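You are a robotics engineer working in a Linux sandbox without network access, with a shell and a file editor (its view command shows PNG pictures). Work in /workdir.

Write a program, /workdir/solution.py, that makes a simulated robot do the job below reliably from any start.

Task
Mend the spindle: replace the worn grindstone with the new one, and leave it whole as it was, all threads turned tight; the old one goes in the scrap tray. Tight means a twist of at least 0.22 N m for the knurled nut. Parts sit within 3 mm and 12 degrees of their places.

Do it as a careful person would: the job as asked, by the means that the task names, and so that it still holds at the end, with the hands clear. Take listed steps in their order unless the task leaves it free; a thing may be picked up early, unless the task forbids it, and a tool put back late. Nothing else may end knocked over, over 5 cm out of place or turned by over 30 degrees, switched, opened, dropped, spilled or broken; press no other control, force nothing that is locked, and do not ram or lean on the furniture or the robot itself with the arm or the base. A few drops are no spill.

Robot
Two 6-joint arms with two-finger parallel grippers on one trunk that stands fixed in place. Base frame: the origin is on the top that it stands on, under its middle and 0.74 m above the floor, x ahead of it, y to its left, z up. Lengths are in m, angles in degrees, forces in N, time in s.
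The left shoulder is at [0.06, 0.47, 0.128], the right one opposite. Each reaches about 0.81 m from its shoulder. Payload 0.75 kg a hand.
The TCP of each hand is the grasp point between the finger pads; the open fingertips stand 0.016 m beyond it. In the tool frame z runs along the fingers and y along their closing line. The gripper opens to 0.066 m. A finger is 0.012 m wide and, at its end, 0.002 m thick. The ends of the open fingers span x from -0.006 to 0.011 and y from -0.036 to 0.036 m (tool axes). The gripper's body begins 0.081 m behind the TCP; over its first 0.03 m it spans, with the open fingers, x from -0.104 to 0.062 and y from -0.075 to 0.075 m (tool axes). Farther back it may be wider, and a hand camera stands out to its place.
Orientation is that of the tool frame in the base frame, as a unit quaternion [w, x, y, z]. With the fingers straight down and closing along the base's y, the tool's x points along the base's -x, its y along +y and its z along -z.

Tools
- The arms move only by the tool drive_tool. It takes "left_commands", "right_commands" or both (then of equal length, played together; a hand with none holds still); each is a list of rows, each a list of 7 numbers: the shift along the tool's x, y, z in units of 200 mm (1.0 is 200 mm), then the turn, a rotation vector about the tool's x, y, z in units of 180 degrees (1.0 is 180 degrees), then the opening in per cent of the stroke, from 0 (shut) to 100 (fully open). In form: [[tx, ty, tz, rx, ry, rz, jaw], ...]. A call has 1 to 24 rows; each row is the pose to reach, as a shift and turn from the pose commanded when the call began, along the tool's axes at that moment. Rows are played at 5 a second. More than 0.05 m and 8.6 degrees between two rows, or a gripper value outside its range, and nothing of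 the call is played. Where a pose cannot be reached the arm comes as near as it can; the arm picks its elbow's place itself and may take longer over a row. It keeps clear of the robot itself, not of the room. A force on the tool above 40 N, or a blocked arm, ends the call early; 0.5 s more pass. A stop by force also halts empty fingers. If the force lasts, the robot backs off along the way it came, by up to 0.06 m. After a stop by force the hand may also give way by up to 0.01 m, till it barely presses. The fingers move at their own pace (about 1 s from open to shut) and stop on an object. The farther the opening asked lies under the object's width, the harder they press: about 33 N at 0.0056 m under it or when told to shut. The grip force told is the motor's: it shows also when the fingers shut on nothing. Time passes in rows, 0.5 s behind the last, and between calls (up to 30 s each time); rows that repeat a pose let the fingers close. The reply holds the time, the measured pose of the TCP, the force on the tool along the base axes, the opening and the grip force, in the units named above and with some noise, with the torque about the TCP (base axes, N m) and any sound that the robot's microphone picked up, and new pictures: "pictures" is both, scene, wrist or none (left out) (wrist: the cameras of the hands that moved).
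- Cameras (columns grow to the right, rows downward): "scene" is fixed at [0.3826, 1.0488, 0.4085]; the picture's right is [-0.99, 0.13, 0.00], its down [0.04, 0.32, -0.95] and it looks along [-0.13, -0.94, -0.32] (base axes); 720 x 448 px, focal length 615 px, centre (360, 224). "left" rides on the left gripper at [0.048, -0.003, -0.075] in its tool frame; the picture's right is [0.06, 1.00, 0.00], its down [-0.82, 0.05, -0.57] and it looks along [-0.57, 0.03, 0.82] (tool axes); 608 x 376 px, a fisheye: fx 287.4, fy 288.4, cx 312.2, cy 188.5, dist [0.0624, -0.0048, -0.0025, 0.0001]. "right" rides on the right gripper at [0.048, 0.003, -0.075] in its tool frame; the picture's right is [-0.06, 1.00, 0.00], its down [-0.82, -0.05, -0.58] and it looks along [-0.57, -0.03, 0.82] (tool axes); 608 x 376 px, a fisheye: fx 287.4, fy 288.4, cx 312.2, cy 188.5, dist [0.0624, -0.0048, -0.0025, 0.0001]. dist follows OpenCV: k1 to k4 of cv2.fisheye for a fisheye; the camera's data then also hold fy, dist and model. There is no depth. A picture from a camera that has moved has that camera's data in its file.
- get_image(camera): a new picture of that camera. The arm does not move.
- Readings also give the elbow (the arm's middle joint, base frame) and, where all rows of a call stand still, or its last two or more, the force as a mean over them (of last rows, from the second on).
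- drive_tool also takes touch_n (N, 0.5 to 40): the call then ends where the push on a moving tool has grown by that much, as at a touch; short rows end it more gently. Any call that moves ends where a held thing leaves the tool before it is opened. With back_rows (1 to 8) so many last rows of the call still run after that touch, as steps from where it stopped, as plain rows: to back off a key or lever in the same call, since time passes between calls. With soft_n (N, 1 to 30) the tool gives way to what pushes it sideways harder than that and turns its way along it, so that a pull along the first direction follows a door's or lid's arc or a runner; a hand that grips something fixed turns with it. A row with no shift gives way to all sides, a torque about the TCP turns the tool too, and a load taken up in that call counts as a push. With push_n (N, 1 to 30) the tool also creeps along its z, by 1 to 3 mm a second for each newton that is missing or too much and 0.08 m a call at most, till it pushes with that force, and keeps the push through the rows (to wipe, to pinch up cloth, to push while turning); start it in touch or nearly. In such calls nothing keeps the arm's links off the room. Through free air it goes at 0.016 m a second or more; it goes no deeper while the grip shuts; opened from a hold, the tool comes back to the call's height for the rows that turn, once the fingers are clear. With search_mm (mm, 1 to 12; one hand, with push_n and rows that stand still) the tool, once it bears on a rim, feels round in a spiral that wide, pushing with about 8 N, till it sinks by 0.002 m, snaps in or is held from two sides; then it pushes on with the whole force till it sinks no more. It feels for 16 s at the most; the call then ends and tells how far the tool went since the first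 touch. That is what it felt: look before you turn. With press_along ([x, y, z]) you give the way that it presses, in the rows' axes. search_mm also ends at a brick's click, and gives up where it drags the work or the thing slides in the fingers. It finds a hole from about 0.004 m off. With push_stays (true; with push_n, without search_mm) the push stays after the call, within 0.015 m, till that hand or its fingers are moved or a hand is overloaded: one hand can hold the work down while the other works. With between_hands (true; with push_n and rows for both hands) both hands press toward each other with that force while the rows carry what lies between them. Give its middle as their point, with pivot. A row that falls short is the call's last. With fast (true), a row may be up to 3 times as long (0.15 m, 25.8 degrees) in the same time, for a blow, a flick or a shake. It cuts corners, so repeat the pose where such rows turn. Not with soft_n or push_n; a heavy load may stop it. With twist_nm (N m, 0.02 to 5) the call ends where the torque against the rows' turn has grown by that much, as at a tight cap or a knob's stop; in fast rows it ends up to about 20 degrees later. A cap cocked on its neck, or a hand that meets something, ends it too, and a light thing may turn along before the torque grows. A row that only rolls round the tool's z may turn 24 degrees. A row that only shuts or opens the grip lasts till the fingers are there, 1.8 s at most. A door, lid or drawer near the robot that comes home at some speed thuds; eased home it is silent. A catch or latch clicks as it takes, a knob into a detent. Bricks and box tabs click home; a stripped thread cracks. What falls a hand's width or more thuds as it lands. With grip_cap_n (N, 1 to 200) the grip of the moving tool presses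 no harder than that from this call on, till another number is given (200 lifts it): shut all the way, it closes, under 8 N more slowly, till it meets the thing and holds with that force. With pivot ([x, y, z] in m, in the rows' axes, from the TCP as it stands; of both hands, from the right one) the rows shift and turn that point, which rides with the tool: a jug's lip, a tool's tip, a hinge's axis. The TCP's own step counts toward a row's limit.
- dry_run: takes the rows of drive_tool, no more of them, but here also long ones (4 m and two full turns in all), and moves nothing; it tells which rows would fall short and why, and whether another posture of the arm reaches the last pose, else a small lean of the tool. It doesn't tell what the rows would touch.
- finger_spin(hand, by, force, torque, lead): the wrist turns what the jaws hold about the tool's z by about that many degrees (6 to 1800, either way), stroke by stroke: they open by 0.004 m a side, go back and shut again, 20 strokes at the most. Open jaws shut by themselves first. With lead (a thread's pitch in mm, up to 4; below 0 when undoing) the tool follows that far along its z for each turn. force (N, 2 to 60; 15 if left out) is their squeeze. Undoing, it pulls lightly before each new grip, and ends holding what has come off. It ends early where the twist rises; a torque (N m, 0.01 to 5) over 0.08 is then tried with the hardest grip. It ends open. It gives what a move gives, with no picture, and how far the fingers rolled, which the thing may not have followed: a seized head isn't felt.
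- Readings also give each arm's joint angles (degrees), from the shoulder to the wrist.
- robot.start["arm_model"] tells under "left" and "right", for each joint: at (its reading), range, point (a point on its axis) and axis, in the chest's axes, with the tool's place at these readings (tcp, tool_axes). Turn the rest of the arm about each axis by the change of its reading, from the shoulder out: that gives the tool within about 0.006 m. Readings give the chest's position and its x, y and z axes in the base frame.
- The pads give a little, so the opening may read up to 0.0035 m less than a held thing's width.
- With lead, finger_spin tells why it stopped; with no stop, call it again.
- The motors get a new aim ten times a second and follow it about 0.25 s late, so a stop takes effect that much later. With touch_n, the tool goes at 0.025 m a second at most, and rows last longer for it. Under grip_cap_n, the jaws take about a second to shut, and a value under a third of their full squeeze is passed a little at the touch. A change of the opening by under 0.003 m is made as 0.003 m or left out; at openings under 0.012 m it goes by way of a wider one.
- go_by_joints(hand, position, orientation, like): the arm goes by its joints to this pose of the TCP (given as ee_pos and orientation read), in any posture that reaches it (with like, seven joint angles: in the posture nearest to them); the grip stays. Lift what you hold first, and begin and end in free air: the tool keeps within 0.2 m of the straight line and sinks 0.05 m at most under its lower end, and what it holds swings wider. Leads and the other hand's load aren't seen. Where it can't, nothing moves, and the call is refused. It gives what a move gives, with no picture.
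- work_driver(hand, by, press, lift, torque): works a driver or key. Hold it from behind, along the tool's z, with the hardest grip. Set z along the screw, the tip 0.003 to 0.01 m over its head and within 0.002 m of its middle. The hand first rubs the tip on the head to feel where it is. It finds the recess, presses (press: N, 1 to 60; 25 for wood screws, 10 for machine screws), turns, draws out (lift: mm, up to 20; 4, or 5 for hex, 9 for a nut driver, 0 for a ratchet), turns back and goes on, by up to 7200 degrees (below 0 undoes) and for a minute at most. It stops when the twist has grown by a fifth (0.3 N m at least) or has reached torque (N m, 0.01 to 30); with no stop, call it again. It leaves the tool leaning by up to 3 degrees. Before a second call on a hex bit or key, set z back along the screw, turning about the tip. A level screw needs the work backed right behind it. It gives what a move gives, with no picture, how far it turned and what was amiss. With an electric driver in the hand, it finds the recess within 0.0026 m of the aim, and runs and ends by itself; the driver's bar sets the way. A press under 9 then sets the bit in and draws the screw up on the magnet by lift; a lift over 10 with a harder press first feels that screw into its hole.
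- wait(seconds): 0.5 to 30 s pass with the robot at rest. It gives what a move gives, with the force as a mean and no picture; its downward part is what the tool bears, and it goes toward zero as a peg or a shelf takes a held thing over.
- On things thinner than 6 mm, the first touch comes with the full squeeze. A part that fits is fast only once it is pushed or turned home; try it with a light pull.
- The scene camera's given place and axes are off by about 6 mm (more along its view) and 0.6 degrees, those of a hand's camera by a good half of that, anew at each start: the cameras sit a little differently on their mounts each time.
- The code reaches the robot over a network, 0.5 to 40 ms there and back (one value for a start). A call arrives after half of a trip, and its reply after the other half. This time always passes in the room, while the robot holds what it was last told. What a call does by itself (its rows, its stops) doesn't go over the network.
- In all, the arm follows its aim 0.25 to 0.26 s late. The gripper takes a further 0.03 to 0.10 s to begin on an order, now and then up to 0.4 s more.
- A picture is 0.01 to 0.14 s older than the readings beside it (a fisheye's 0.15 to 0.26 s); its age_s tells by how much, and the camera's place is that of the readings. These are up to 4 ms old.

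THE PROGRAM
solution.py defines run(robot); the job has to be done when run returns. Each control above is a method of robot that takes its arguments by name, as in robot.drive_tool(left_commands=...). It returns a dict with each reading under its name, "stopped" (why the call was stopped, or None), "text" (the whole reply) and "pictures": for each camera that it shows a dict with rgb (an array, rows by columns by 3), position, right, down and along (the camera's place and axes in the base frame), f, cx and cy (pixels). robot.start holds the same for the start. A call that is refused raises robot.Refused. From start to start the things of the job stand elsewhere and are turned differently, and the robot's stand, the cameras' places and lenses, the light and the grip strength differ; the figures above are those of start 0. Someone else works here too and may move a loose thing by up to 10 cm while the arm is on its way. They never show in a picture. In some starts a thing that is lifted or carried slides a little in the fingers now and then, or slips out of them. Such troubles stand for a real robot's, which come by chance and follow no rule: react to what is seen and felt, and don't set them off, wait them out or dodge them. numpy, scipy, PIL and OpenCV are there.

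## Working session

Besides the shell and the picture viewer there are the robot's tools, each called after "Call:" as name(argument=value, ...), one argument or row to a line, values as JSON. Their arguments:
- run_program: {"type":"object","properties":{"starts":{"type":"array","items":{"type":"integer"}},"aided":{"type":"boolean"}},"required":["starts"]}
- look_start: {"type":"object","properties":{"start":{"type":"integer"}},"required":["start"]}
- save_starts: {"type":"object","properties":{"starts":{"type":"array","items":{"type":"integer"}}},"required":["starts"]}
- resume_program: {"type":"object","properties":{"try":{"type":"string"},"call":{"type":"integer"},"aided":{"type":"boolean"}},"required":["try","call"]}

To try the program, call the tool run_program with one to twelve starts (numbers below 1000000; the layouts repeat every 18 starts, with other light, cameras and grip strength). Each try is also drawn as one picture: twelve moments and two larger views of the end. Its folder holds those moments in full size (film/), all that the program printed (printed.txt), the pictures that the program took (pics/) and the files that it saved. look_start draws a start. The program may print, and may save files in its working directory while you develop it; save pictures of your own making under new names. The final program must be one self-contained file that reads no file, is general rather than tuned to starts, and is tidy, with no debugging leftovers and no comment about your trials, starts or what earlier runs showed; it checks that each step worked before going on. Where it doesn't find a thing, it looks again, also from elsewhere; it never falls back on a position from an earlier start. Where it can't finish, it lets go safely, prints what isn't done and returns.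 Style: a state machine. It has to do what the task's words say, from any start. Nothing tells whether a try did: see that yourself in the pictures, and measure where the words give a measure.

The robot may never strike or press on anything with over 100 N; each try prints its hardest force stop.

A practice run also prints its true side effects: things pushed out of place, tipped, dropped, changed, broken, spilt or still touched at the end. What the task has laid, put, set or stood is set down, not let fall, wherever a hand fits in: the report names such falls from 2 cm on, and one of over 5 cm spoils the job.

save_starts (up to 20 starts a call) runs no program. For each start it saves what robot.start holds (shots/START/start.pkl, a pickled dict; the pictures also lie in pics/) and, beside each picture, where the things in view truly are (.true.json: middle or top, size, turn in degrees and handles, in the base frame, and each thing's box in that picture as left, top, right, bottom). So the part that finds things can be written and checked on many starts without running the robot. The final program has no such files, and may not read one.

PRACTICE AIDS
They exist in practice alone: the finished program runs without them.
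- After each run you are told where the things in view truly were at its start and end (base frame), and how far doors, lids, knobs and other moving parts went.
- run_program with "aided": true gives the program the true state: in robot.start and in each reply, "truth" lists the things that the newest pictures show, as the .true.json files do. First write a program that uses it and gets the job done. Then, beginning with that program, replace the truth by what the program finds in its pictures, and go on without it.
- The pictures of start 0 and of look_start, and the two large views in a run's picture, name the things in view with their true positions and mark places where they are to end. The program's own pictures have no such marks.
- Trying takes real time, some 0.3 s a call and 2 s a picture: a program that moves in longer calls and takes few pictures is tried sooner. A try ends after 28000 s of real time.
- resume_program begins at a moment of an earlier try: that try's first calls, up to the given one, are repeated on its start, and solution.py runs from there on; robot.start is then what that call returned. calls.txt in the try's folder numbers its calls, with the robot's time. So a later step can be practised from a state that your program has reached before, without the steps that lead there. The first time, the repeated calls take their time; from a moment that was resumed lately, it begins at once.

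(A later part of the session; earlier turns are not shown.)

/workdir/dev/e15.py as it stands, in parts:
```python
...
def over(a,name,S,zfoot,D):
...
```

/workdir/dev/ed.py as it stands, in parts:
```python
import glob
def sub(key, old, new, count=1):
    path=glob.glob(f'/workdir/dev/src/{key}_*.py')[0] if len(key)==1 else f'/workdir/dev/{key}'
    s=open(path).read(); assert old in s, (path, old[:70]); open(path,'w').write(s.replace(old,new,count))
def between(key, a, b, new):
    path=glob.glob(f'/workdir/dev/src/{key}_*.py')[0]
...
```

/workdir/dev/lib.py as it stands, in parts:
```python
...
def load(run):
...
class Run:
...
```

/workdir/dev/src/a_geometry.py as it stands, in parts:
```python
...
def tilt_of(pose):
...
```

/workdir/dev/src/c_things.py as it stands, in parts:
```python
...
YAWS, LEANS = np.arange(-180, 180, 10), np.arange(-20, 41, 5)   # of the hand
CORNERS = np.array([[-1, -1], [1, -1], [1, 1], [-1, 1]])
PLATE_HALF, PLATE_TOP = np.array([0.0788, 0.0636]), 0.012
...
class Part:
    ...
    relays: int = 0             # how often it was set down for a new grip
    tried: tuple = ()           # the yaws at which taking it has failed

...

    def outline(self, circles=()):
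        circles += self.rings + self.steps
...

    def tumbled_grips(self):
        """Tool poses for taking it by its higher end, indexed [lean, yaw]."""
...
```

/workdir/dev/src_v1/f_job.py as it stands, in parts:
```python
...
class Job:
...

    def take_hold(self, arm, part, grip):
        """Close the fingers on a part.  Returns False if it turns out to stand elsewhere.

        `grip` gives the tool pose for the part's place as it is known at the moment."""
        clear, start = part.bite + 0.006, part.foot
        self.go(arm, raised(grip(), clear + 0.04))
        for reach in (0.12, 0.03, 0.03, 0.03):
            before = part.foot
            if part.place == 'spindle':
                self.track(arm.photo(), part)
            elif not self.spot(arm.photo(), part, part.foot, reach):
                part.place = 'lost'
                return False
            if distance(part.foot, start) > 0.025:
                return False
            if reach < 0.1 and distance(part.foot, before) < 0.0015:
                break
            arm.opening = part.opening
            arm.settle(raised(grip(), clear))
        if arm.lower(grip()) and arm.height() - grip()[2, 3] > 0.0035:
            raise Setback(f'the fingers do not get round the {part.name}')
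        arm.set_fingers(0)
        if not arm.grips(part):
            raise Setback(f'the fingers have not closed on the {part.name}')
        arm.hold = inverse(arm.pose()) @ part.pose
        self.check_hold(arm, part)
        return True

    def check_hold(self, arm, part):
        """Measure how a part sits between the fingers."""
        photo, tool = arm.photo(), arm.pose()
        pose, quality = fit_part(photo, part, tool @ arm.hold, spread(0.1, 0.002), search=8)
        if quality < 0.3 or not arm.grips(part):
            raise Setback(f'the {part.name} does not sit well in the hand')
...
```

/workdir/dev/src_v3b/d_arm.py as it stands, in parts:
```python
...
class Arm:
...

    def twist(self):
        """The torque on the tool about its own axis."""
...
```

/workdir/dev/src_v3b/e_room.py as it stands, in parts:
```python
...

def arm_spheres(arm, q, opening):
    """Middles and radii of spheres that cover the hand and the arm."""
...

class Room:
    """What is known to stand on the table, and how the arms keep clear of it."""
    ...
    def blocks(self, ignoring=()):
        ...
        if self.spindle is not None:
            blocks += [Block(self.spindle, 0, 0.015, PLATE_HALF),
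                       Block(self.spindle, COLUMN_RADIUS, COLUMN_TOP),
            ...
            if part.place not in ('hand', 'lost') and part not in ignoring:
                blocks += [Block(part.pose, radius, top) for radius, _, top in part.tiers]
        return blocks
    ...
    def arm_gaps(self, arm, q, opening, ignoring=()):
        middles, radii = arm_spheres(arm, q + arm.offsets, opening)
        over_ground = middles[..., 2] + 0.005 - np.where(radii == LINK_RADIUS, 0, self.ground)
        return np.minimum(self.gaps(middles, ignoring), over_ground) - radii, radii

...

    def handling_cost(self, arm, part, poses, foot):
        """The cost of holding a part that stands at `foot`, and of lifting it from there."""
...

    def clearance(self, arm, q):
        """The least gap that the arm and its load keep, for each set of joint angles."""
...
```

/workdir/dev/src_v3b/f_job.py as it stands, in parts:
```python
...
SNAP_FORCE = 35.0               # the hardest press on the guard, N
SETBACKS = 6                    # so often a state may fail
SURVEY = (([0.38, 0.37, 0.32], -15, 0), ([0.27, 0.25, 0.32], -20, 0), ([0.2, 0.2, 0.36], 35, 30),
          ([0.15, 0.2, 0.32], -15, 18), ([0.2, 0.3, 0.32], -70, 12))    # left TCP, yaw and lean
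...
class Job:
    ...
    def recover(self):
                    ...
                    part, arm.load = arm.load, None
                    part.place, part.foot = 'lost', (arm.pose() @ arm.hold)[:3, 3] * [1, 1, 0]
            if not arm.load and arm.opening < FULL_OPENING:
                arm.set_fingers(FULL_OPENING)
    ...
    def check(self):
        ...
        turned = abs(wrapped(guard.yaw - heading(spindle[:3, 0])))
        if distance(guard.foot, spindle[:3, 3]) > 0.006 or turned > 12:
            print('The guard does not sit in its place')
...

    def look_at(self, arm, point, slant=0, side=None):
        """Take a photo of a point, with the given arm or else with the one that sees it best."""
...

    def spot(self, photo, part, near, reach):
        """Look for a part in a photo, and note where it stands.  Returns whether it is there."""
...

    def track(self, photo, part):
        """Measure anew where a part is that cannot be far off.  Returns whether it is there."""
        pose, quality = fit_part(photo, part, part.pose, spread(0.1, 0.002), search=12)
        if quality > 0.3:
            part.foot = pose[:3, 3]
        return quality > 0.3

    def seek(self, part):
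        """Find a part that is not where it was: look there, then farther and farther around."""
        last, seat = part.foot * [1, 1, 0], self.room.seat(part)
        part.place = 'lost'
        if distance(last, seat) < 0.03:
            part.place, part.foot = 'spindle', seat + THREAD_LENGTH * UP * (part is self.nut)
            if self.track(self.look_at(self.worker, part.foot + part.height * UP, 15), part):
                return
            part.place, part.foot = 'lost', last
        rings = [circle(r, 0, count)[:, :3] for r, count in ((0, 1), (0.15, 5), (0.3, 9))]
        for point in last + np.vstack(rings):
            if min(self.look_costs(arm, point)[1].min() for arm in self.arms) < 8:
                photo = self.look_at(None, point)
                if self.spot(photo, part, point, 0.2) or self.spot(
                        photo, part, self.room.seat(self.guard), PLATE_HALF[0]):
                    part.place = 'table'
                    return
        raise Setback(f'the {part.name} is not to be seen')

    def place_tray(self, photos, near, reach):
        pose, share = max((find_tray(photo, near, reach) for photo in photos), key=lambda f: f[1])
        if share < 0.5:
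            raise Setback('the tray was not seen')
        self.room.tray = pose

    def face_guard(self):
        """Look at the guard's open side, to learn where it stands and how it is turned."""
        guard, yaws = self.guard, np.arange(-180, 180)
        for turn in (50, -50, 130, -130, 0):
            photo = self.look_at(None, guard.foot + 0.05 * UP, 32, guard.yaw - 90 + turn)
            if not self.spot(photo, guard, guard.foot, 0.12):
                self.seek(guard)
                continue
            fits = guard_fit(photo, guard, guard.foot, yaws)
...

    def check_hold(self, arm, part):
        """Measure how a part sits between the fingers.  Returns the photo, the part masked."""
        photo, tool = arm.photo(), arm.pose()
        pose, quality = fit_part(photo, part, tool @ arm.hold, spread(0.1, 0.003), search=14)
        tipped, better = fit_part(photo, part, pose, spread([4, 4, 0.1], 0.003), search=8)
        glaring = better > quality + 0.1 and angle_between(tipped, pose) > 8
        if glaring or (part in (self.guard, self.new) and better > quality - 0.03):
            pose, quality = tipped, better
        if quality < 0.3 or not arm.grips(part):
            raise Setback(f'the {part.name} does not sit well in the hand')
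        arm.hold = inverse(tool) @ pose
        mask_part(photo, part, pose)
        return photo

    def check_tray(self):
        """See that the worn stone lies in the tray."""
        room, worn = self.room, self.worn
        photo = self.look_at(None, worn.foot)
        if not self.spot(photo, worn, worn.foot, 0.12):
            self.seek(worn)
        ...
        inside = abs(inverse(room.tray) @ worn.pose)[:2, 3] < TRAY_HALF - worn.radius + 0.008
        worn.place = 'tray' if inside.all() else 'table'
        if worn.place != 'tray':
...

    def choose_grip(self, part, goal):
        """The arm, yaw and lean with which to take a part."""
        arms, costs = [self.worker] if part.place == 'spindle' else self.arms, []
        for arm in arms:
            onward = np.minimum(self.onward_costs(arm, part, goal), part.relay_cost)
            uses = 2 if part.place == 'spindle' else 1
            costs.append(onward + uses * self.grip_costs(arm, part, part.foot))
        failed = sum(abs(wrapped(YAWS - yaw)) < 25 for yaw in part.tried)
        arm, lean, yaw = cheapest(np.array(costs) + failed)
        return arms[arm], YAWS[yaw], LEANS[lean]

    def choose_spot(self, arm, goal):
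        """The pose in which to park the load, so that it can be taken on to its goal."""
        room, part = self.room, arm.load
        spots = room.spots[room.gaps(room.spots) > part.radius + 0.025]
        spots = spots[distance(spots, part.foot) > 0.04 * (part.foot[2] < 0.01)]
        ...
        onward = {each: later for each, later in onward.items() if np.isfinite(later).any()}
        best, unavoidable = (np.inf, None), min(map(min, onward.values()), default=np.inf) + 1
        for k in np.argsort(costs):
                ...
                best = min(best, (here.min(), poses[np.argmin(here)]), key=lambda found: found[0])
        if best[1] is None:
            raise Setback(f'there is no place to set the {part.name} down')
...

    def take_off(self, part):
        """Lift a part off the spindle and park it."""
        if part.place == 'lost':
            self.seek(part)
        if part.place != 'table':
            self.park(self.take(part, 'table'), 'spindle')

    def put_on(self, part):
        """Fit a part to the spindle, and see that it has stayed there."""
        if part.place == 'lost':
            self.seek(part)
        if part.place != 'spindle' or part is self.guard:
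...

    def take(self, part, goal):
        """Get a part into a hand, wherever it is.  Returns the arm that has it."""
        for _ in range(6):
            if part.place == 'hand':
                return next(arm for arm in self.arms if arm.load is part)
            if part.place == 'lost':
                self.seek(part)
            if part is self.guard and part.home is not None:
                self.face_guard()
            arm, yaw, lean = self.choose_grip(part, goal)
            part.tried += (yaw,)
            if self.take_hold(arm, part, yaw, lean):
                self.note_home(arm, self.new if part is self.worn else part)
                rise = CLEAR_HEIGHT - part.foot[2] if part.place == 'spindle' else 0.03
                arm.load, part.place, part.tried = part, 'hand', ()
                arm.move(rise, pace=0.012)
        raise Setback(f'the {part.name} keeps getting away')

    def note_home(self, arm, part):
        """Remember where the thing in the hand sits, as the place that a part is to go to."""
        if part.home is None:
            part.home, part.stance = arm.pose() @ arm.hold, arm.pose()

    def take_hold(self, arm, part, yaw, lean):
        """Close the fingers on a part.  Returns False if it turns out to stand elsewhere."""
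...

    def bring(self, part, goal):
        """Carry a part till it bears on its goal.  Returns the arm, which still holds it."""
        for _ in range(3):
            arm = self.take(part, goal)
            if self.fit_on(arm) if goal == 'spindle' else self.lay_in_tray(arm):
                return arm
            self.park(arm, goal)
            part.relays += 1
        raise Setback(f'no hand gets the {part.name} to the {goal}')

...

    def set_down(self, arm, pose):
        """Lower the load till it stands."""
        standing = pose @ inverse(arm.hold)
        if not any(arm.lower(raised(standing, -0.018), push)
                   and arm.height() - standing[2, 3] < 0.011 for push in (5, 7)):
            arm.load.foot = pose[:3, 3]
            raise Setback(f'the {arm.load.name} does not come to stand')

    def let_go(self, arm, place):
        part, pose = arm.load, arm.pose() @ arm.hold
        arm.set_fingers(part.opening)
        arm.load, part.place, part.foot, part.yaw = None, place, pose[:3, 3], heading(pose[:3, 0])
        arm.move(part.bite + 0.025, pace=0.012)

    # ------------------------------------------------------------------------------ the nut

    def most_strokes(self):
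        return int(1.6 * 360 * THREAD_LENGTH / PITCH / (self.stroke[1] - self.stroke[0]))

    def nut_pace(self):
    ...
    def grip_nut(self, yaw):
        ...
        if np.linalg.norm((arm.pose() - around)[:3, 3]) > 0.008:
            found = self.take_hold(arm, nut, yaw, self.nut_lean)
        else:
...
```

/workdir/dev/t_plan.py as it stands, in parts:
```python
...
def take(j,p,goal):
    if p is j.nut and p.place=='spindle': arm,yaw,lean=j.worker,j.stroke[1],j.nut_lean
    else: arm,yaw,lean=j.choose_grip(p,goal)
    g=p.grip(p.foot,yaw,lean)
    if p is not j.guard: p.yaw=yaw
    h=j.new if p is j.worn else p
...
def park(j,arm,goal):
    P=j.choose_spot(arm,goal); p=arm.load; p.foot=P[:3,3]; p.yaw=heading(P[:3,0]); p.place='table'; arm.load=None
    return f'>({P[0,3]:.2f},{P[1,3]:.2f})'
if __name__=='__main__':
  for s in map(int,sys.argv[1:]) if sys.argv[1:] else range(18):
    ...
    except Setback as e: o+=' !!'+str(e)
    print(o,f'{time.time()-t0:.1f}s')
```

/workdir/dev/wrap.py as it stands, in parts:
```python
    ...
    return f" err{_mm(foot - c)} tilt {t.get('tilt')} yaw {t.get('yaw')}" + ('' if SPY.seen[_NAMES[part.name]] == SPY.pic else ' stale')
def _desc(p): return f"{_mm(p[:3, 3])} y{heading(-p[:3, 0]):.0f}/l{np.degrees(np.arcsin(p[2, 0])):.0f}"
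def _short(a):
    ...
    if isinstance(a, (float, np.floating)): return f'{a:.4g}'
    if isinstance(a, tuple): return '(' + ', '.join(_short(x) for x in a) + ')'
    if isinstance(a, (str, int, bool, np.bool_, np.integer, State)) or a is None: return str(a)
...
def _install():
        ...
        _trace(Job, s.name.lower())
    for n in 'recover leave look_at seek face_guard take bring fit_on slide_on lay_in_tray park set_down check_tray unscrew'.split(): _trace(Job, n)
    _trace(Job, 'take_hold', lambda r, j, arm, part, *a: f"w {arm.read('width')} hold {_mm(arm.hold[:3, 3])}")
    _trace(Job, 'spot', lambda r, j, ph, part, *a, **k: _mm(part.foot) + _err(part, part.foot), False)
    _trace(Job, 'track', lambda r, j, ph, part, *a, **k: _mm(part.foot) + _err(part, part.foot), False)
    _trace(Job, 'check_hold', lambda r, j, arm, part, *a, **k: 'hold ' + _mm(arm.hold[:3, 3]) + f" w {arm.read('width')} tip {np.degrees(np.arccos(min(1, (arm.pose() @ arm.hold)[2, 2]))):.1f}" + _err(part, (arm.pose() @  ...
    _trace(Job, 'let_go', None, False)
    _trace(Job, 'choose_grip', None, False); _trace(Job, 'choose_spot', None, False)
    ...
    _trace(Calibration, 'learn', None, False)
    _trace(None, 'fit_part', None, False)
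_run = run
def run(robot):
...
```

```bash
cd /workdir; cat > /tmp/e.py <<'E'
import sys; sys.path.insert(0,'/workdir/dev')
from ed import *
# ---- c
sub('c',"CORNERS = np.array","STANDING = 10                   # up to this tilt a part counts as upright\nCORNERS = np.array")
sub('c',"    tried: tuple = ()           # the yaws at which taking it has failed","    tried: tuple = ()           # the grips with which taking it has failed")
sub('c',"""    def outline(self, circles=()):""",'''    def put(self, pose):
        """Note the pose in which it has been found or left."""
        self.foot, self.yaw = pose[:3, 3], heading(pose[:3, 0])
        self.tumble = pose if tilt_of(pose) > STANDING else None

    def outline(self, circles=()):''')
# ---- d
sub('d',"""    def twist(self):""",'''    def load_pose(self):
        return self.pose() @ self.hold

    def holds_askew(self):
        """Whether the load was taken up lying, so that the hand must lean far to stand it up."""
        return not LEANS[0] - 5 < lean_of(inverse(self.hold)) < LEANS[-1] + 3

    def twist(self):''')
# ---- e
between('e','def arm_spheres(','class Room:','''def part_blocks(part):
    if part.tumble is None:
        return [Block(part.pose, radius, top) for radius, _, top in part.tiers]
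    level = upright(part.middle * [1, 1, 0], heading(part.tumble[:3, 2]))
    points = apply(inverse(level) @ part.tumble, part.hull())
    return [Block(level, 0, points[:, 2].max(), abs(points[:, :2]).max(axis=0))]


def hand_spheres(opening):
    """Middles (in the tool frame) and radii of spheres that cover the hand, the wrist last."""
    fingers = [(PAD_MIDDLE, side * (opening / 2 + out), z, radius) for side in (-1, 1)
               for out, z, radius in ((0.002, 0.01, 0.006), (0.007, -0.008, 0.01),
                                      (0.012, -0.03, 0.017), (0.018, -0.06, 0.026))]
    body = [(x, y, -0.101, 0.022) for x in (-0.085, -0.02, 0.045) for y in (-0.056, 0, 0.056)]
    back = [(x, y, -0.15, 0.04) for x in (-0.065, 0.035) for y in (-0.035, 0.035)]
    hand = np.array(fingers + body + back + [(0.06, 0, -0.085, 0.028), (0, 0, -WRIST_TO_TCP, 0.05)])
    return hand[:, :3], hand[:, 3]


def arm_spheres(arm, q, opening):
    """Middles and radii of spheres that cover the hand and the arm."""
    middles, radii = hand_spheres(opening)
    middles = apply(pose_of(arm.shoulder, q), middles)
    wrist, elbow = middles[..., -1:, :], elbow_of(arm.shoulder, q)[..., None, :]
    links = (elbow + np.c_[[0, 0.25, 0.5, 0.75]] * (wrist - elbow),
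             elbow + np.c_[[0.2, 0.4]] * (arm.shoulder - elbow))
    return np.concatenate([middles, *links], axis=-2), np.r_[radii, [LINK_RADIUS] * 6]


def releases(part, hold):
    """Poses over the origin in which a part that is held askew can be let go, and their costs.

    It is to fall on its foot from there, or else to stand on its rim for another grip."""
    leans = wrapped(lean_of(inverse(hold)) + np.arange(0, 360, 5))
    leans = leans[abs(leans) < 73]
    poses = hand_pose(np.zeros(3), 0, leans) @ hold
    poses = part.grounded(upright(-poses[:, :3, 3] - part.height / 2 * poses[:, :3, 2]) @ poses)
    middles, radii = hand_spheres(part.opening)
    lowest = (apply(poses @ inverse(hold), middles)[..., 2] - radii).min(axis=1)
    fall, tilt = np.maximum(-0.003 - lowest, 0), tilt_of(poses)
    on_rim = (tilt < 102) & part.flat & (90 in part.tilts) & (fall == 0)
    costs = np.where(tilt < part.topple, 0, np.where(on_rim, 6, np.inf))
    costs += (tilt / 40) ** 2 + (leans / 45) ** 2 + np.where(fall < 0.036, fall / 0.004, np.inf)
    return raised(poses, fall), costs


''')
sub('e',"Block(self.spindle, 0, 0.015, PLATE_HALF)","Block(self.spindle, 0, PLATE_TOP - 0.003, PLATE_HALF)")
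sub('e',"blocks += [Block(part.pose, radius, top) for radius, _, top in part.tiers]","blocks += part_blocks(part)")
sub('e',"""        over_ground = middles[..., 2] + 0.005 - np.where(radii == LINK_RADIUS, 0, self.ground)
""","""        lost = [max(part.height, part.width) for part in self.parts if part.place == 'lost']
        ground = np.where(radii == LINK_RADIUS, 0, max([self.ground] + lost))
        over_ground = middles[..., 2] + 0.005 - ground
""")
between('e','    def handling_cost(','    def clearance(','''    def beneath(self, part, foot):
        """A part, and the things that the fingers have to come near to hold it at a place."""
        things = [part]
        if distance(foot, self.spindle[:3, 3]) < 0.02:
            things += self.stack()
        if distance(foot, self.tray[:3, 3]) < TRAY_HALF[1]:
            things.append('tray')
        return things

    def handling_cost(self, arm, part, poses, foot):
        """The cost of holding a part that stands at `foot`, and of lifting it from there."""
        ignoring, lean = self.beneath(part, foot), lean_of(poses)
        return ((lean / np.where(lean < 0, 12, 22)) ** 2
                + self.cost(arm, poses, part.opening, ignoring)
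                + self.cost(arm, raised(poses, CLEAR_HEIGHT - foot[2]), part.width, ignoring))

    def righting_cost(self, arm, part, grips):
        """The cost of grips on a part that has tumbled, and of standing it up afterward."""
        ignoring = self.beneath(part, part.middle)
        later = [releases(part, inverse(grip) @ part.pose)[1].min() for grip in grips[:, 0]]
        sloping = np.degrees(np.arcsin(grips[..., 2, 1]))
        return (np.c_[later] + (sloping / 10) ** 2 + (lean_of(grips) / 45) ** 2
                + self.cost(arm, grips, FULL_OPENING, ignoring)
                + self.cost(arm, part.approach(grips), FULL_OPENING, ignoring))

''')
sub('c',"""    def tumbled_grips(self):""",'''    def over(self, grip):
        """The tool pose from which the fingers come straight down to a grip."""
        return raised(grip, self.bite + 0.006 if self.tumble is None else 0.025)

    def approach(self, grip):
        """The tool pose from which it is first seen on the way to a grip."""
        if self.tumble is None:
            return raised(self.over(grip), 0.04)
        return self.over(grip) @ upright(-0.04 * UP)

    def tumbled_grips(self):''')
# ---- f
sub('f',"""                    part.place, part.foot = 'lost', (arm.pose() @ arm.hold)[:3, 3] * [1, 1, 0]
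""","""                    part.place = 'lost'
                    part.put(upright(arm.load_pose()[:3, 3] * [1, 1, 0]))
""")
between('f','    def track(','    def place_tray(','''    def track(self, photo, part):
        """Measure anew where a part is that cannot be far off.  Returns whether it is there."""
        if part.tumble is not None:
            pose, quality, _ = fit_lying([photo], part, part.pose, spread([1.5, 1.5, 0.1], 0.004), 20)
            if quality > 0.42:
                part.tumble, part.foot = pose, pose[:3, 3]
            return quality > 0.42
        pose, quality = fit_part(photo, part, part.pose, spread(0.1, 0.002), search=12)
        if quality > 0.3:
            part.foot = pose[:3, 3]
        return quality > 0.3

    def seek(self, part):
        """Find a part that is not where it was: look there, then farther and farther around."""
        last, seat = part.middle * [1, 1, 0], self.room.seat(part)
        if distance(last, seat) < 0.03:
            part.place = 'spindle'
            part.put(upright(seat + THREAD_LENGTH * UP * (part is self.nut), part.yaw))
            if self.track(self.look_at(self.worker, part.foot + part.height * UP, 15), part):
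                return
        part.place, examined = 'lost', []
        rings = [circle(r, 0, count)[:, :3] for r, count in ((0, 1), (0.15, 5), (0.3, 9))]
        for point in last + np.vstack(rings):
            if min(self.look_costs(arm, point)[1].min() for arm in self.arms) > 12:
                continue
            photo = self.without_others(self.look_at(None, point), part)
            for pose, quality, _ in find_lying([photo], part, point, 0.2)[:12]:
                middle = apply(pose, [part.height / 2 * UP])[0]
                if quality > 0.5 and all(distance(middle, other) > 0.02 for other in examined):
                    examined.append(middle)
                    if self.examine(part, middle):
                        return
        raise Setback(f'the {part.name} is not to be seen')

    def without_others(self, photo, part):
        """Mask the parts in a photo that might be taken for the one that is sought."""
        for other in self.parts:
            if other is not part and other.place not in ('hand', 'lost'):
                mask_part(photo, other, other.pose)
        return photo

    def examine(self, part, point):
        """Learn from two sides how a part lies near a point.  Returns whether it is there."""
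        axis = self.room.spindle[:3, 3]
        arm, side = self.viewer(point), heading(point - axis)
        if self.look_costs(arm, point)[1].min() > 12:
            return False
        photos = [self.without_others(self.look_at(arm, point, 28, side + turn), part)
                  for turn in (-60, 60)]
        levels = (0, part.seat) if distance(point, axis) < 0.07 else (0,)
        fits = [fit for z in levels for fit in find_lying(photos, part, np.r_[point[:2], z], 0.05)]
        pose, quality, proof = max(fits, key=lambda fit: fit[2], default=(None, 0, 0))
        if quality < 0.58 or proof < 50:
            return False
        part.put(pose)
        threaded = part.tumble is None and distance(part.foot, axis) < 0.012
        part.place = 'spindle' if threaded else 'table'
        return True

''')
between('f','    def look_at(','    def spot(','''    def viewer(self, point):
        """The arm that best sees a point."""
        return min(self.arms, key=lambda arm: self.look_costs(arm, point)[1].min()
                   + distance(arm.pose()[:3, 3], point))

    def look_at(self, arm, point, slant=0, side=None):
        """Take a photo of a point, with the given arm or else with the one that sees it best."""
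        arm = arm or self.viewer(point)
        if not arm.load and arm.opening < FULL_OPENING:
            arm.set_fingers(FULL_OPENING)
        poses, costs = self.look_costs(arm, point, slant, side)
        self.go(arm, poses[cheapest(costs)])
        return self.check_hold(arm, arm.load) if arm.load else arm.photo()

''')
sub('f',"""            photo = self.look_at(None, guard.foot + 0.05 * UP, 32, guard.yaw - 90 + turn)
""","""            if guard.tumble is not None:
                return
            photo = self.look_at(None, guard.foot + 0.05 * UP, 32, guard.yaw - 90 + turn)
""")
sub('f',"""        if distance(guard.foot, spindle[:3, 3]) > 0.006 or turned > 12:""","""        if distance(guard.foot, spindle[:3, 3]) > 0.006 or turned > 12 or guard.tumble is not None:""")
between('f','    def check_hold(','    def check_tray(','''    def check_hold(self, arm, part):
        """Measure how a part sits between the fingers.  Returns the photo, the part masked."""
        photo, pose, quality = arm.photo(), arm.load_pose(), 1
        if arm.holds_askew():
            seen, clarity, _ = fit_lying([photo], part, pose, spread([3, 3, 0.1], 0.003))
            pose = seen if clarity > 0.55 else pose
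        else:
            pose, quality = fit_part(photo, part, pose, spread(0.1, 0.003), search=14)
            seen, better = fit_part(photo, part, pose, spread([4, 4, 0.1], 0.003), search=8)
            glaring = better > quality + 0.1 and angle_between(seen, pose) > 8
            if glaring or (part in (self.guard, self.new) and better > quality - 0.03):
                pose, quality = seen, better
        if quality < 0.3 or not arm.grips(part):
            raise Setback(f'the {part.name} does not sit well in the hand')
        arm.hold = inverse(arm.pose()) @ pose
        mask_part(photo, part, pose)
        return photo

''')
sub('f',"""        worn.place = 'tray' if inside.all() else 'table'""","""        worn.place = 'tray' if inside.all() and worn.tumble is None else 'table'""")
between('f','    def choose_grip(','    def choose_spot(','''    def choose_grip(self, part, goal):
        """The arm and the tool pose with which to take a part."""
        arms, uses = ([self.worker], 2) if part.place == 'spindle' else (self.arms, 1)
        if part.tumble is None:
            grips = part.grip(part.foot, YAWS, np.c_[LEANS])
            costs = [np.minimum(self.onward_costs(arm, part, goal), part.relay_cost)
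                     + uses * self.grip_costs(arm, part, part.foot) for arm in arms]
        else:
            grips = part.tumbled_grips()
            costs = [self.room.righting_cost(arm, part, grips) for arm in arms]
        failed = sum(angle_between(grips, grip) < 25 for grip in part.tried)
        arm, lean, yaw = cheapest(np.array(costs) + failed)
        return arms[arm], grips[lean, yaw]

''')
between('f','        best, unavoidable = ','        if best[1] is None:','''        stance = upright(np.zeros(3), part.yaw)
        if arm.holds_askew():
            stances, stance_costs = releases(part, arm.hold)
            stance = stances[cheapest(stance_costs)]
        best, unavoidable = (np.inf, None), min(map(min, onward.values()), default=np.inf) + 1
        for k in np.argsort(costs):
            if costs[k] + unavoidable >= best[0]:
                break
            poses = upright(spots[k], YAWS) @ stance
            tools = poses @ inverse(arm.hold)
            here = room.handling_cost(arm, part, tools, spots[k]) + costs[k]
            here += angle_between(tools, arm.pose()) / 300
            if here.min() < best[0]:
                here += min((self.grip_costs(each, part, spots[k]).min(axis=1) + later).min()
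                            for each, later in onward.items())
                best = min(best, (here.min(), poses[np.argmin(here)]), key=lambda found: found[0])
''')
between('f','    def take_off(','    def put_on(','''    def take_off(self, part):
        """Lift a part off the spindle and leave it standing on the table."""
        for _ in range(ROUNDS):
            if part.place == 'lost':
                self.seek(part)
            if part.place == 'table' and part.tumble is None and part.foot[2] < PLATE_TOP - 0.003:
                return
            self.park(self.take(part, 'table'), 'spindle')
        raise Setback(f'the {part.name} does not stay standing')

''')
between('f','    def take(','    def note_home(','''    def take(self, part, goal):
        """Get a part into a hand, wherever it is.  Returns the arm that has it."""
        for _ in range(ROUNDS):
            if part.place == 'hand':
                return next(arm for arm in self.arms if arm.load is part)
            if part.place == 'lost':
                self.seek(part)
            if part is self.guard and part.home is not None:
                self.face_guard()
            arm, grip = self.choose_grip(part, goal)
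            part.tried += (grip,)
            if self.take_hold(arm, part, grip):
                self.note_home(arm, self.new if part is self.worn else part)
                rise = CLEAR_HEIGHT - part.foot[2] if part.place == 'spindle' else 0.03
                arm.load, part.place, part.tried = part, 'hand', ()
                arm.move(rise, pace=0.012)
        raise Setback(f'the {part.name} keeps getting away')

''')
between('f','    def take_hold(','    def bring(','''    def take_hold(self, arm, part, grip):
        """Close the fingers on a part.  Returns False if it turns out to lie elsewhere."""
        lying = part.tumble is not None
        if part is not self.guard and not lying:
            part.yaw = heading(-grip[:3, 0])
        start, in_part = part.foot, inverse(part.pose) @ grip
        if lying:
            arm.set_fingers(FULL_OPENING)
        self.go(arm, part.approach(grip))
        for reach in (0.12, 0.03, 0.03, 0.03):
            before, photo = part.foot, arm.photo()
            loose = part.place != 'spindle' and not lying
            if not (loose and self.spot(photo, part, before, reach) or self.track(photo, part)):
                part.place = 'lost'
            grip = part.pose @ in_part
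            if (part.place == 'lost' or distance(part.foot, start) > 0.025
                    or arm.leeway(arm.joints_for(grip)) < 0.5):
                return False
            if reach < 0.1 and distance(part.foot, before) < 0.0015:
                break
            arm.opening = FULL_OPENING if lying else part.opening
            arm.settle(part.over(grip))
        if not any(not arm.lower(grip, push) or arm.height() - grip[2, 3] < 0.0025
                   for push in (5, 7)):
            raise Setback(f'the fingers do not get round the {part.name}')
        arm.set_fingers(0)
        if not arm.grips(part):
            raise Setback(f'the fingers have not closed on the {part.name}')
        arm.hold = inverse(arm.pose()) @ part.pose
        self.check_hold(arm, part)
        return True

''')
sub('f',"""        for _ in range(3):
            arm = self.take(part, goal)
            if self.fit_on(arm) if goal == 'spindle' else self.lay_in_tray(arm):
                return arm
            self.park(arm, goal)
            part.relays += 1
""","""        for _ in range(ROUNDS):
            arm = self.take(part, goal)
            if not arm.holds_askew():
                if self.fit_on(arm) if goal == 'spindle' else self.lay_in_tray(arm):
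                    return arm
                part.relays += 1
            self.park(arm, goal)
            if part.relays > 1:
                part.place = 'lost'
""")
between('f','    def set_down(','    # ------------------------------------------------------------------------------ the nut','''    def set_down(self, arm, pose):
        """Lower the load till it stands, or as near to the table as a pose says."""
        standing = pose @ inverse(arm.hold)
        if apply(pose, arm.load.hull())[:, 2].min() > 0.002 and tilt_of(pose) > STANDING:
            arm.lower(standing)
        elif not any(arm.lower(raised(standing, -0.018), push)
                     and arm.height() - standing[2, 3] < 0.011 for push in (5, 7)):
            arm.load.foot = pose[:3, 3]
            raise Setback(f'the {arm.load.name} does not come to stand')

    def let_go(self, arm, place):
        part = arm.load
        part.put(arm.load_pose())
        arm.set_fingers(min(max(part.opening, arm.read('width') + 0.01), FULL_OPENING))
        arm.load, part.place = None, 'lost' if arm.holds_askew() else place
        part.tumble = None
        arm.move(part.bite + 0.025, pace=0.012)

''')
sub('f',"found = self.take_hold(arm, nut, yaw, self.nut_lean)","found = self.take_hold(arm, nut, nut.grip(nut.foot, yaw, self.nut_lean))")
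sub('f',"SETBACKS = 6                    # so often a state may fail","SETBACKS = 6                    # so often a state may fail\nROUNDS = 6                      # so often a part may be taken up within one step")
s=open('/workdir/dev/src/f_job.py').read().replace("(arm.pose() @ arm.hold)","arm.load_pose()").replace("= arm.pose() @ arm.hold,","= arm.load_pose(),")
open('/workdir/dev/src/f_job.py','w').write(s)
sub('wrap.py',"'recover leave look_at seek face_guard","'recover leave look_at seek examine face_guard")
sub('wrap.py',"    _trace(Job, 'let_go', None, False)","    _trace(Job, 'let_go', None, False); _trace(Part, 'put', lambda r, part, pose: f'tilt {tilt_of(pose):.0f} to {heading(pose[:3, 2]):.0f} mid {_mm(part.middle)}' + _mid(part), False)")
sub('wrap.py',"def _desc(p):","""def _mid(part):
    t = SPY.truth.get(_NAMES[part.name])
    return f" true {_mm(t['centre'])} tilt {t.get('tilt')}" if t else ''
def _desc(p):""")
sub('wrap.py',"    _trace(None, 'fit_part', None, False)","""    _trace(None, 'fit_part', None, False)
    _trace(None, 'find_lying', lambda r, photos, part, *a: ' '.join(f'[t{tilt_of(p):.0f} {_mm(p[:3, 3])} q{q:.2f} w{w:.0f}]' for p, q, w in r[:3]), False)""")
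sub('wrap.py',"    if isinstance(a, tuple):","    if isinstance(a, list): return '[..]'\n    if isinstance(a, tuple):")
sub('wrap.py',"""lambda r, j, ph, part, *a, **k: _mm(part.foot) + _err(part, part.foot), False)
    _trace(Job, 'check_hold'""","""lambda r, j, ph, part, *a, **k: _mm(part.foot) + (_err(part, part.foot) if part.tumble is None else f' tilt {tilt_of(part.pose):.0f} to {heading(part.pose[:3, 2]):.0f} mid {_mm(part.middle)}' + _mid(part)), False)
    _trace(Job, 'check_hold'""")
sub('t_plan.py',"""    if p is j.nut and p.place=='spindle': arm,yaw,lean=j.worker,j.stroke[1],j.nut_lean
    else: arm,yaw,lean=j.choose_grip(p,goal)
    g=p.grip(p.foot,yaw,lean)
    if p is not j.guard: p.yaw=yaw""","""    if p is j.nut and p.place=='spindle': arm,g=j.worker,p.grip(p.foot,j.stroke[1],j.nut_lean)
    else: arm,g=j.choose_grip(p,goal)
    if p is not j.guard and p.tumble is None: p.yaw=heading(-g[:3,0])""")
sub('t_plan.py',"p.foot=P[:3,3]; p.yaw=heading(P[:3,0]); p.place='table'","p.put(P); p.place='table'")
E
python3 /tmp/e.py; grep -n "def load_pose" -A2 dev/src/d_arm.py; ls /tmp/surv.pkl; cd dev; time python3 t_plan.py
```

```text
49:    def load_pose(self):
50-        return self.pose() @ self.hold
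51-
/tmp/surv.pkl
 0 h1.6 stroke 160..440/0 G:l-60/-0>(0.24,0.36) N:l80/-0>(0.38,0.24) F:l-60/-0>(0.54,0.32) wor:l-60/5[0.1/2.4] new:l-0/5[0.0] fla:l-10/-0[0.0] nut:l50/-0[0.0] gua:l-0/-0[0.0] 0.8s
 1 h1.8 stroke 150..430/0 G:l-70/-0>(0.36,0.18) N:l70/-0>(0.22,0.32) F:l-70/-0>(0.26,0.42) wor:l-70/5[0.1/2.5] new:l-160/5[0.0] fla:l-20/-0[0.0] nut:l-0/-0[0.0] gua:l-0/-0[0.0] 0.9s
 2 h1.6 stroke 160..440/0 G:l-60/-0>(0.24,0.36) N:l80/-0>(0.38,0.22) F:l-60/-0>(0.38,0.14) wor:l-60/5[0.1/2.4] new:l20/5[0.0] fla:l70/-0[0.0] nut:l40/-0[0.0] gua:l-0/-0[0.0] 0.9s
 3 h1.6 stroke -70..40/20 G:r-10/15>(0.28,-0.14) N:r40/20>(0.28,0.04) F:r-10/15>(0.28,-0.32) wor:r10/15[0.5/2.4] new:l-60/-0>(0.38,0.02)r-180/15[0.0] fla:r20/15[0.0] nut:r-30/20[0.0] gua:r10/15[0.0] 3.4s
 4 h1.8 stroke -60..90/10 G:l-10/10>(0.32,0.04) N:l90/10>(0.26,0.22) F:l-10/10>(0.36,0.22) wor:l-10/10>(0.18,-0.04)r-40/5[0.1/2.4] new:l-30/10[0.0] fla:l-40/10[0.0] nut:l-10/10[0.0] gua:l50/10[0.0] 2.2s
 5 h1.6 stroke 160..440/0 G:l-60/-0>(0.24,0.36) N:l80/-0>(0.38,0.16) F:l-60/-0>(0.30,0.06) wor:l-60/5[0.1/2.4] new:l-0/15[4.9] fla:l-150/-0[0.0] nut:l-30/-0[0.0] gua:l-0/-0[0.0] 0.4s
 6 h1.8 stroke -60..90/10 G:l-10/10>(0.32,0.04) N:l90/10>(0.10,0.24) F:l-10/10>(0.26,0.22) wor:l-10/10>(0.18,-0.04)r-40/5[0.1/2.4] new:l-40/10[0.0] fla:l-10/10[0.0] nut:l10/10[0.0] gua:l50/10[0.0] 2.4s
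 7 h1.6 stroke 160..440/0 G:l-60/-0>(0.24,0.36) N:l80/-0>(0.38,0.24) F:l-60/-0>(0.52,0.28) wor:l-60/5[0.1/2.4] new:l40/25>(0.34,0.50)l-10/5[0.0] fla:l-0/-0[0.0] nut:l40/-0[0.0] gua:l-0/-0[0.0] 1.4s
 8 h1.6 stroke 160..440/0 G:l-60/-0>(0.24,0.36) N:l80/-0>(0.40,0.26) F:l-60/-0>(0.50,0.24) wor:l-60/5[0.1/2.4] new:l-0/25>(0.34,0.50)l-10/5[0.0] fla:l-40/-0[0.0] nut:l40/-0[0.0] gua:l-0/-0[0.0] 1.4s
 9 h1.8 stroke -60..90/10 G:l-10/10>(0.32,0.04) N:l90/10>(0.14,0.24) F:l-10/10>(0.26,0.20) wor:l-10/10>(0.18,-0.04)r-40/5[0.1/2.4] new:l-40/10[0.0] fla:l-0/10[0.0] nut:l-0/10[0.0] gua:l50/10[0.0] 2.3s
10 h1.6 stroke 160..440/0 G:l-60/-0>(0.24,0.36) N:l80/-0>(0.38,0.22) F:l-60/-0>(0.44,0.26) wor:l-60/5[0.1/2.4] new:l30/15[4.9] fla:l50/-0[0.0] nut:l40/-0[0.0] gua:l-0/-0[0.0] 0.6s
11 h1.6 stroke 150..430/0 G:l-50/5>(0.12,0.28) N:l70/-0>(0.30,0.18) F:l-50/5>(0.28,0.38) wor:l-50/5[0.1/2.4] new:r-20/40>(0.14,-0.06)l50/20[11.1] fla:l-40/5[0.0] nut:l-50/-0[0.0] gua:l-0/5[0.0] 2.3s
12 h1.6 stroke 160..440/0 G:l-60/-0>(0.24,0.36) N:l80/-0>(0.24,0.02) F:l-60/-0>(0.38,0.26) wor:l-60/5[0.1/2.4] new:l-0/15[4.9] fla:l70/-0[0.0] nut:l-110/-0[0.0] gua:l-0/-0[0.0] 0.4s
13 h1.4 stroke -90..80/10 G:r-10/5>(0.20,-0.22) N:r80/10>(0.32,-0.04) F:r-10/5>(0.40,-0.10) wor:r10/10[0.2/2.4] new:l-70/-0>(0.30,0.06)r-80/10[0.0] fla:r70/5[0.0] nut:r30/10[0.0] gua:r-0/5[0.0] 0.6s
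14 h1.6 stroke 160..440/0 G:l-60/-0>(0.24,0.36) N:l80/-0>(0.38,0.22) F:l-60/-0>(0.20,0.04) wor:l-60/5[0.1/2.4] new:r-60/30>(0.12,0.10)l20/10[1.2] fla:l-120/-0[0.0] nut:l40/-0[0.0] gua:l-0/-0[0.0] 2.5s
15 h1.8 stroke -60..90/10 G:l-10/10>(0.30,0.20) N:l90/10>(0.26,0.02) F:l-10/10>(0.20,-0.06) wor:l-10/10>(0.36,0.02)r-140/5[0.1/2.4] new:l-20/10[0.0] fla:l10/10[0.0] nut:l-0/10[0.0] gua:l-0/10[0.0] 0.8s
16 h1.6 stroke 160..440/0 G:l-60/-0>(0.24,0.36) N:l80/-0>(0.38,0.26) F:l-60/-0>(0.20,0.04) wor:l-60/5[0.1/2.4] new:l20/30>(0.36,0.50)l-0/5[0.0] fla:l-120/-0[0.0] nut:l50/-0[0.0] gua:l-0/-0[0.0] 3.6s
17 h1.1 stroke -80..200/0 G:r60/-0>(0.42,-0.16) N:r-160/-0>(0.44,-0.50) F:r60/-0>(0.54,-0.42) wor:r60/5[0.4/2.4] new:l10/30>(0.18,0.02)r-60/5[0.0] fla:r-20/-0[0.0] nut:r-10/-0[0.0] gua:r-0/-0[0.0] 9.4s
real	0m45.374s
user	0m38.581s
sys	0m6.751s
```

```bash
cd /workdir; cat > /tmp/e.py <<'E'
import sys; sys.path.insert(0,'/workdir/dev')
from ed import *
sub('f',"""                    part.place = 'lost'
                    part.put(upright(arm.load_pose()[:3, 3] * [1, 1, 0]))
""","""                    part.place, part.tumble = 'lost', None
                    part.foot = arm.load_pose()[:3, 3] * [1, 1, 0]
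""")
E
python3 /tmp/e.py; cat > dev/t_right.py <<'E'
"""offline planning of righting: python3 t_right.py part tilt [n]"""
from t_plan import *
import t_plan, multiprocessing as mp, collections
def fake(j):
    for a in j.arms:
        a.q=a.joints_for(a.rest_pose); a.read_joints=lambda a=a: a.q; a.read=lambda n,a=a: a.load.width if a.load else .066
        def follow(path,a=a,**k): a.q=np.asarray(path)[-1]; a.path=np.asarray(path)
        a.follow=follow
def work(args):
    s,name,tilt,seed=args; rng=np.random.default_rng(seed); j=setup(s); j.choose_stroke(); fake(j); r=j.room
    p={x.name[:1]+x.name[-1]:x for x in j.parts}[name]
    for q in (j.guard,j.nut,j.flange):
        a,d=take(j,q,'table'); park(j,a,'spindle')
    j.new.home,j.new.stance=j.flange.home,j.flange.stance
    p.place='lost'
    for _ in range(500):
        pt=r.spindle[:3,3]+about(2,rng.uniform(0,6.3))[:,0]*rng.uniform(.11,.22); pose=p.rests(pt,tilt,10); pose=pose[rng.integers(len(pose))]
        if r.gaps(apply(pose,p.hull())).min()>.002 and pt[0]>.02: break
    p.put(pose); p.place='table'; o=f'{s:2d} at {pt[0]:.2f},{pt[1]:.2f} to {heading(pose[:3,2]):4.0f}'; t0=time.time(); step='grip'
    try:
        arm,g=j.choose_grip(p,'spindle'); o+=f' {arm.side[0]}{desc(g)} sl{np.degrees(np.arcsin(g[2,1])):.0f} rel {lean_of(inverse(p.pose)@g):.0f}'
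        step='go'; a0=p.approach(g); arm.q=arm.joints_for(raised(arm.rest_pose,0)); j.go(arm,a0)
        arm.q=arm.joints_for(raised(g,.03)); arm.hold=inverse(g)@p.pose; arm.load=p; p.place='hand'
        step='spot'; P=j.choose_spot(arm,'spindle'); T=P@inverse(arm.hold)
        o+=f' > {P[0,3]:.2f},{P[1,3]:.2f} {desc(T)} tilt {tilt_of(P):.0f} fall {1e3*apply(P,p.hull())[:,2].min():.0f}'
        step='carry'; j.go(arm,raised(T,.028)); z=apply(pose_of(arm.shoulder,arm.path)@arm.hold,p.hull())[...,2].min(axis=1); o+=f' top {1e3*z.max():.0f}'; step='ok'
    except Setback as e: o+=' !!'+str(e)
    return step,o+f' {time.time()-t0:.1f}s'
if __name__=='__main__':
    n=int(sys.argv[3]) if len(sys.argv)>3 else 18
    with mp.Pool(2) as P: R=P.map(work,[(k%18,sys.argv[1],int(sys.argv[2]),k) for k in range(n)])
    for s,o in R:
        if s!='ok' or n<=18: print(o)
    print(collections.Counter(s for s,_ in R))
E
cd dev; export OMP_NUM_THREADS=1 OPENBLAS_NUM_THREADS=1; time python3 t_right.py gd 85; time python3 t_right.py nt 180
```

```text
 0 at 0.16,0.07 to  110 l-65/-25 sl-10 rel 60 > 0.13,0.30 10/55 tilt 5 fall -0 top 131 3.6s
 1 at 0.31,0.13 to   50 l50/35 sl0 rel -50 > 0.36,0.18 -40/-45 tilt 5 fall -0 top 43 3.4s
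 2 at 0.24,0.32 to  140 !!no pose within reach is clear of the things around 0.1s
 3 at 0.27,0.07 to   60 l60/40 sl0 rel -45 > 0.26,-0.13 -80/-40 tilt 5 fall -0 top 118 3.8s
 4 at 0.31,0.04 to  -30 r-21/39 sl10 rel -45 > 0.32,0.04 50/-40 tilt 5 fall 0 top 45 3.6s
 5 at 0.22,0.29 to  180 !!no pose within reach is clear of the things around 0.1s
 6 at 0.34,0.17 to  -60 r120/-50 sl-0 rel 35 > 0.32,0.04 -150/35 tilt 0 fall 0 top 44 3.8s
 7 at 0.27,0.32 to  -90 l-94/20 sl-10 rel -65 > 0.24,0.37 -100/-60 tilt 5 fall -0 top 50 3.6s
 8 at 0.12,0.28 to  130 !!no pose within reach is clear of the things around 0.1s
 9 at 0.25,-0.00 to   40 l40/40 sl0 rel -45 > 0.32,0.04 -40/-40 tilt 5 fall -0 top 52 4.0s
10 at 0.35,0.31 to  -70 l110/-30 sl-0 rel 55 > 0.24,0.37 70/50 tilt 5 fall -0 top 50 3.7s
11 at 0.06,0.23 to  150 !!no pose within reach is clear of the things around 0.1s
12 at 0.25,0.39 to   20 l20/35 sl0 rel -50 > 0.22,0.35 60/-45 tilt 5 fall -0 top 53 3.9s
13 at 0.24,-0.19 to   40 r40/35 sl0 rel -50 > 0.20,-0.23 90/-45 tilt 5 fall -0 top 34 6.0s
14 at 0.06,0.12 to   30 l-150/-20 sl-0 rel 65 > 0.26,0.37 90/60 tilt 5 fall 0 top 141 3.9s
15 at 0.32,0.15 to  120 l-60/-35 sl-0 rel 50 > 0.31,0.20 20/45 tilt 5 fall 0 top 41 4.1s
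16 at 0.14,0.32 to   30 l30/35 sl0 rel -50 > 0.22,0.35 60/-45 tilt 5 fall -0 top 117 2.5s
17 at 0.32,-0.21 to  160 !!no pose within reach is clear of the things around 0.1s
Counter({'ok': 13, 'grip': 5})
 0 at 0.10,0.06 to    0 l-180/-30 sl0 rel 150 > 0.36,0.51 130/50 tilt 100 fall 0 top 122 3.6s
 1 at 0.31,0.35 to    0 l40/-35 sl-0 rel 145 > 0.52,0.29 50/50 tilt 95 fall 0 top 96 3.3s
 2 at 0.30,0.07 to    0 l-160/25 sl0 rel -155 > 0.36,0.51 -100/-55 tilt 100 fall -0 top 81 3.8s
 3 at 0.27,0.07 to    0 r150/-40 sl-0 rel 140 > 0.29,0.04 -30/50 tilt 90 fall 0 top 30 6.1s
 4 at 0.27,0.08 to    0 !!no pose within reach is clear of the things around 0.2s
 5 at 0.32,-0.01 to    0 l160/30 sl-0 rel -150 > 0.40,0.15 -120/-55 tilt 95 fall 0 top 59 3.8s
 6 at 0.05,0.21 to    0 l20/25 sl-0 rel -155 > 0.36,0.23 -90/-55 tilt 100 fall 0 top 40 4.8s
 7 at 0.18,0.37 to    0 !!no pose within reach is clear of the things around 0.1s
 8 at 0.15,0.37 to    0 !!no pose within reach is clear of the things around 0.2s
 9 at 0.25,-0.00 to    0 r90/-45 sl-0 rel 135 > 0.19,-0.04 -40/50 tilt 85 fall 0 top 80 5.9s
10 at 0.38,0.14 to    0 l-80/-40 sl0 rel 140 > 0.36,0.51 70/50 tilt 90 fall 0 top 58 3.5s
11 at 0.29,0.23 to    0 l40/25 sl-0 rel -155 > 0.34,0.47 -60/-55 tilt 100 fall 0 top 47 4.3s
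12 at 0.30,0.30 to    0 l-180/-35 sl0 rel 145 > 0.36,0.51 130/50 tilt 95 fall 0 top 130 3.0s
13 at 0.31,-0.19 to    0 r-40/25 sl0 rel -155 > 0.31,0.06 140/-55 tilt 100 fall 0 top 40 5.9s
14 at 0.19,-0.02 to    0 l-90/-30 sl0 rel 150 > 0.36,0.51 130/50 tilt 100 fall 0 top 93 3.2s
15 at 0.08,-0.09 to    0 r-40/30 sl0 rel -150 > 0.27,0.02 160/-55 tilt 95 fall 0 top 35 4.0s
16 at 0.37,0.26 to    0 l60/25 sl-0 rel -155 > 0.36,0.51 -50/-55 tilt 100 fall 0 top 47 3.1s
17 at 0.32,-0.21 to    0 !!no pose within reach is clear of the things around 0.1s
Counter({'ok': 14, 'grip': 4})
real	0m40.248s
user	1m9.043s
sys	0m7.370s

real	0m51.910s
user	1m19.556s
sys	0m6.080s
```

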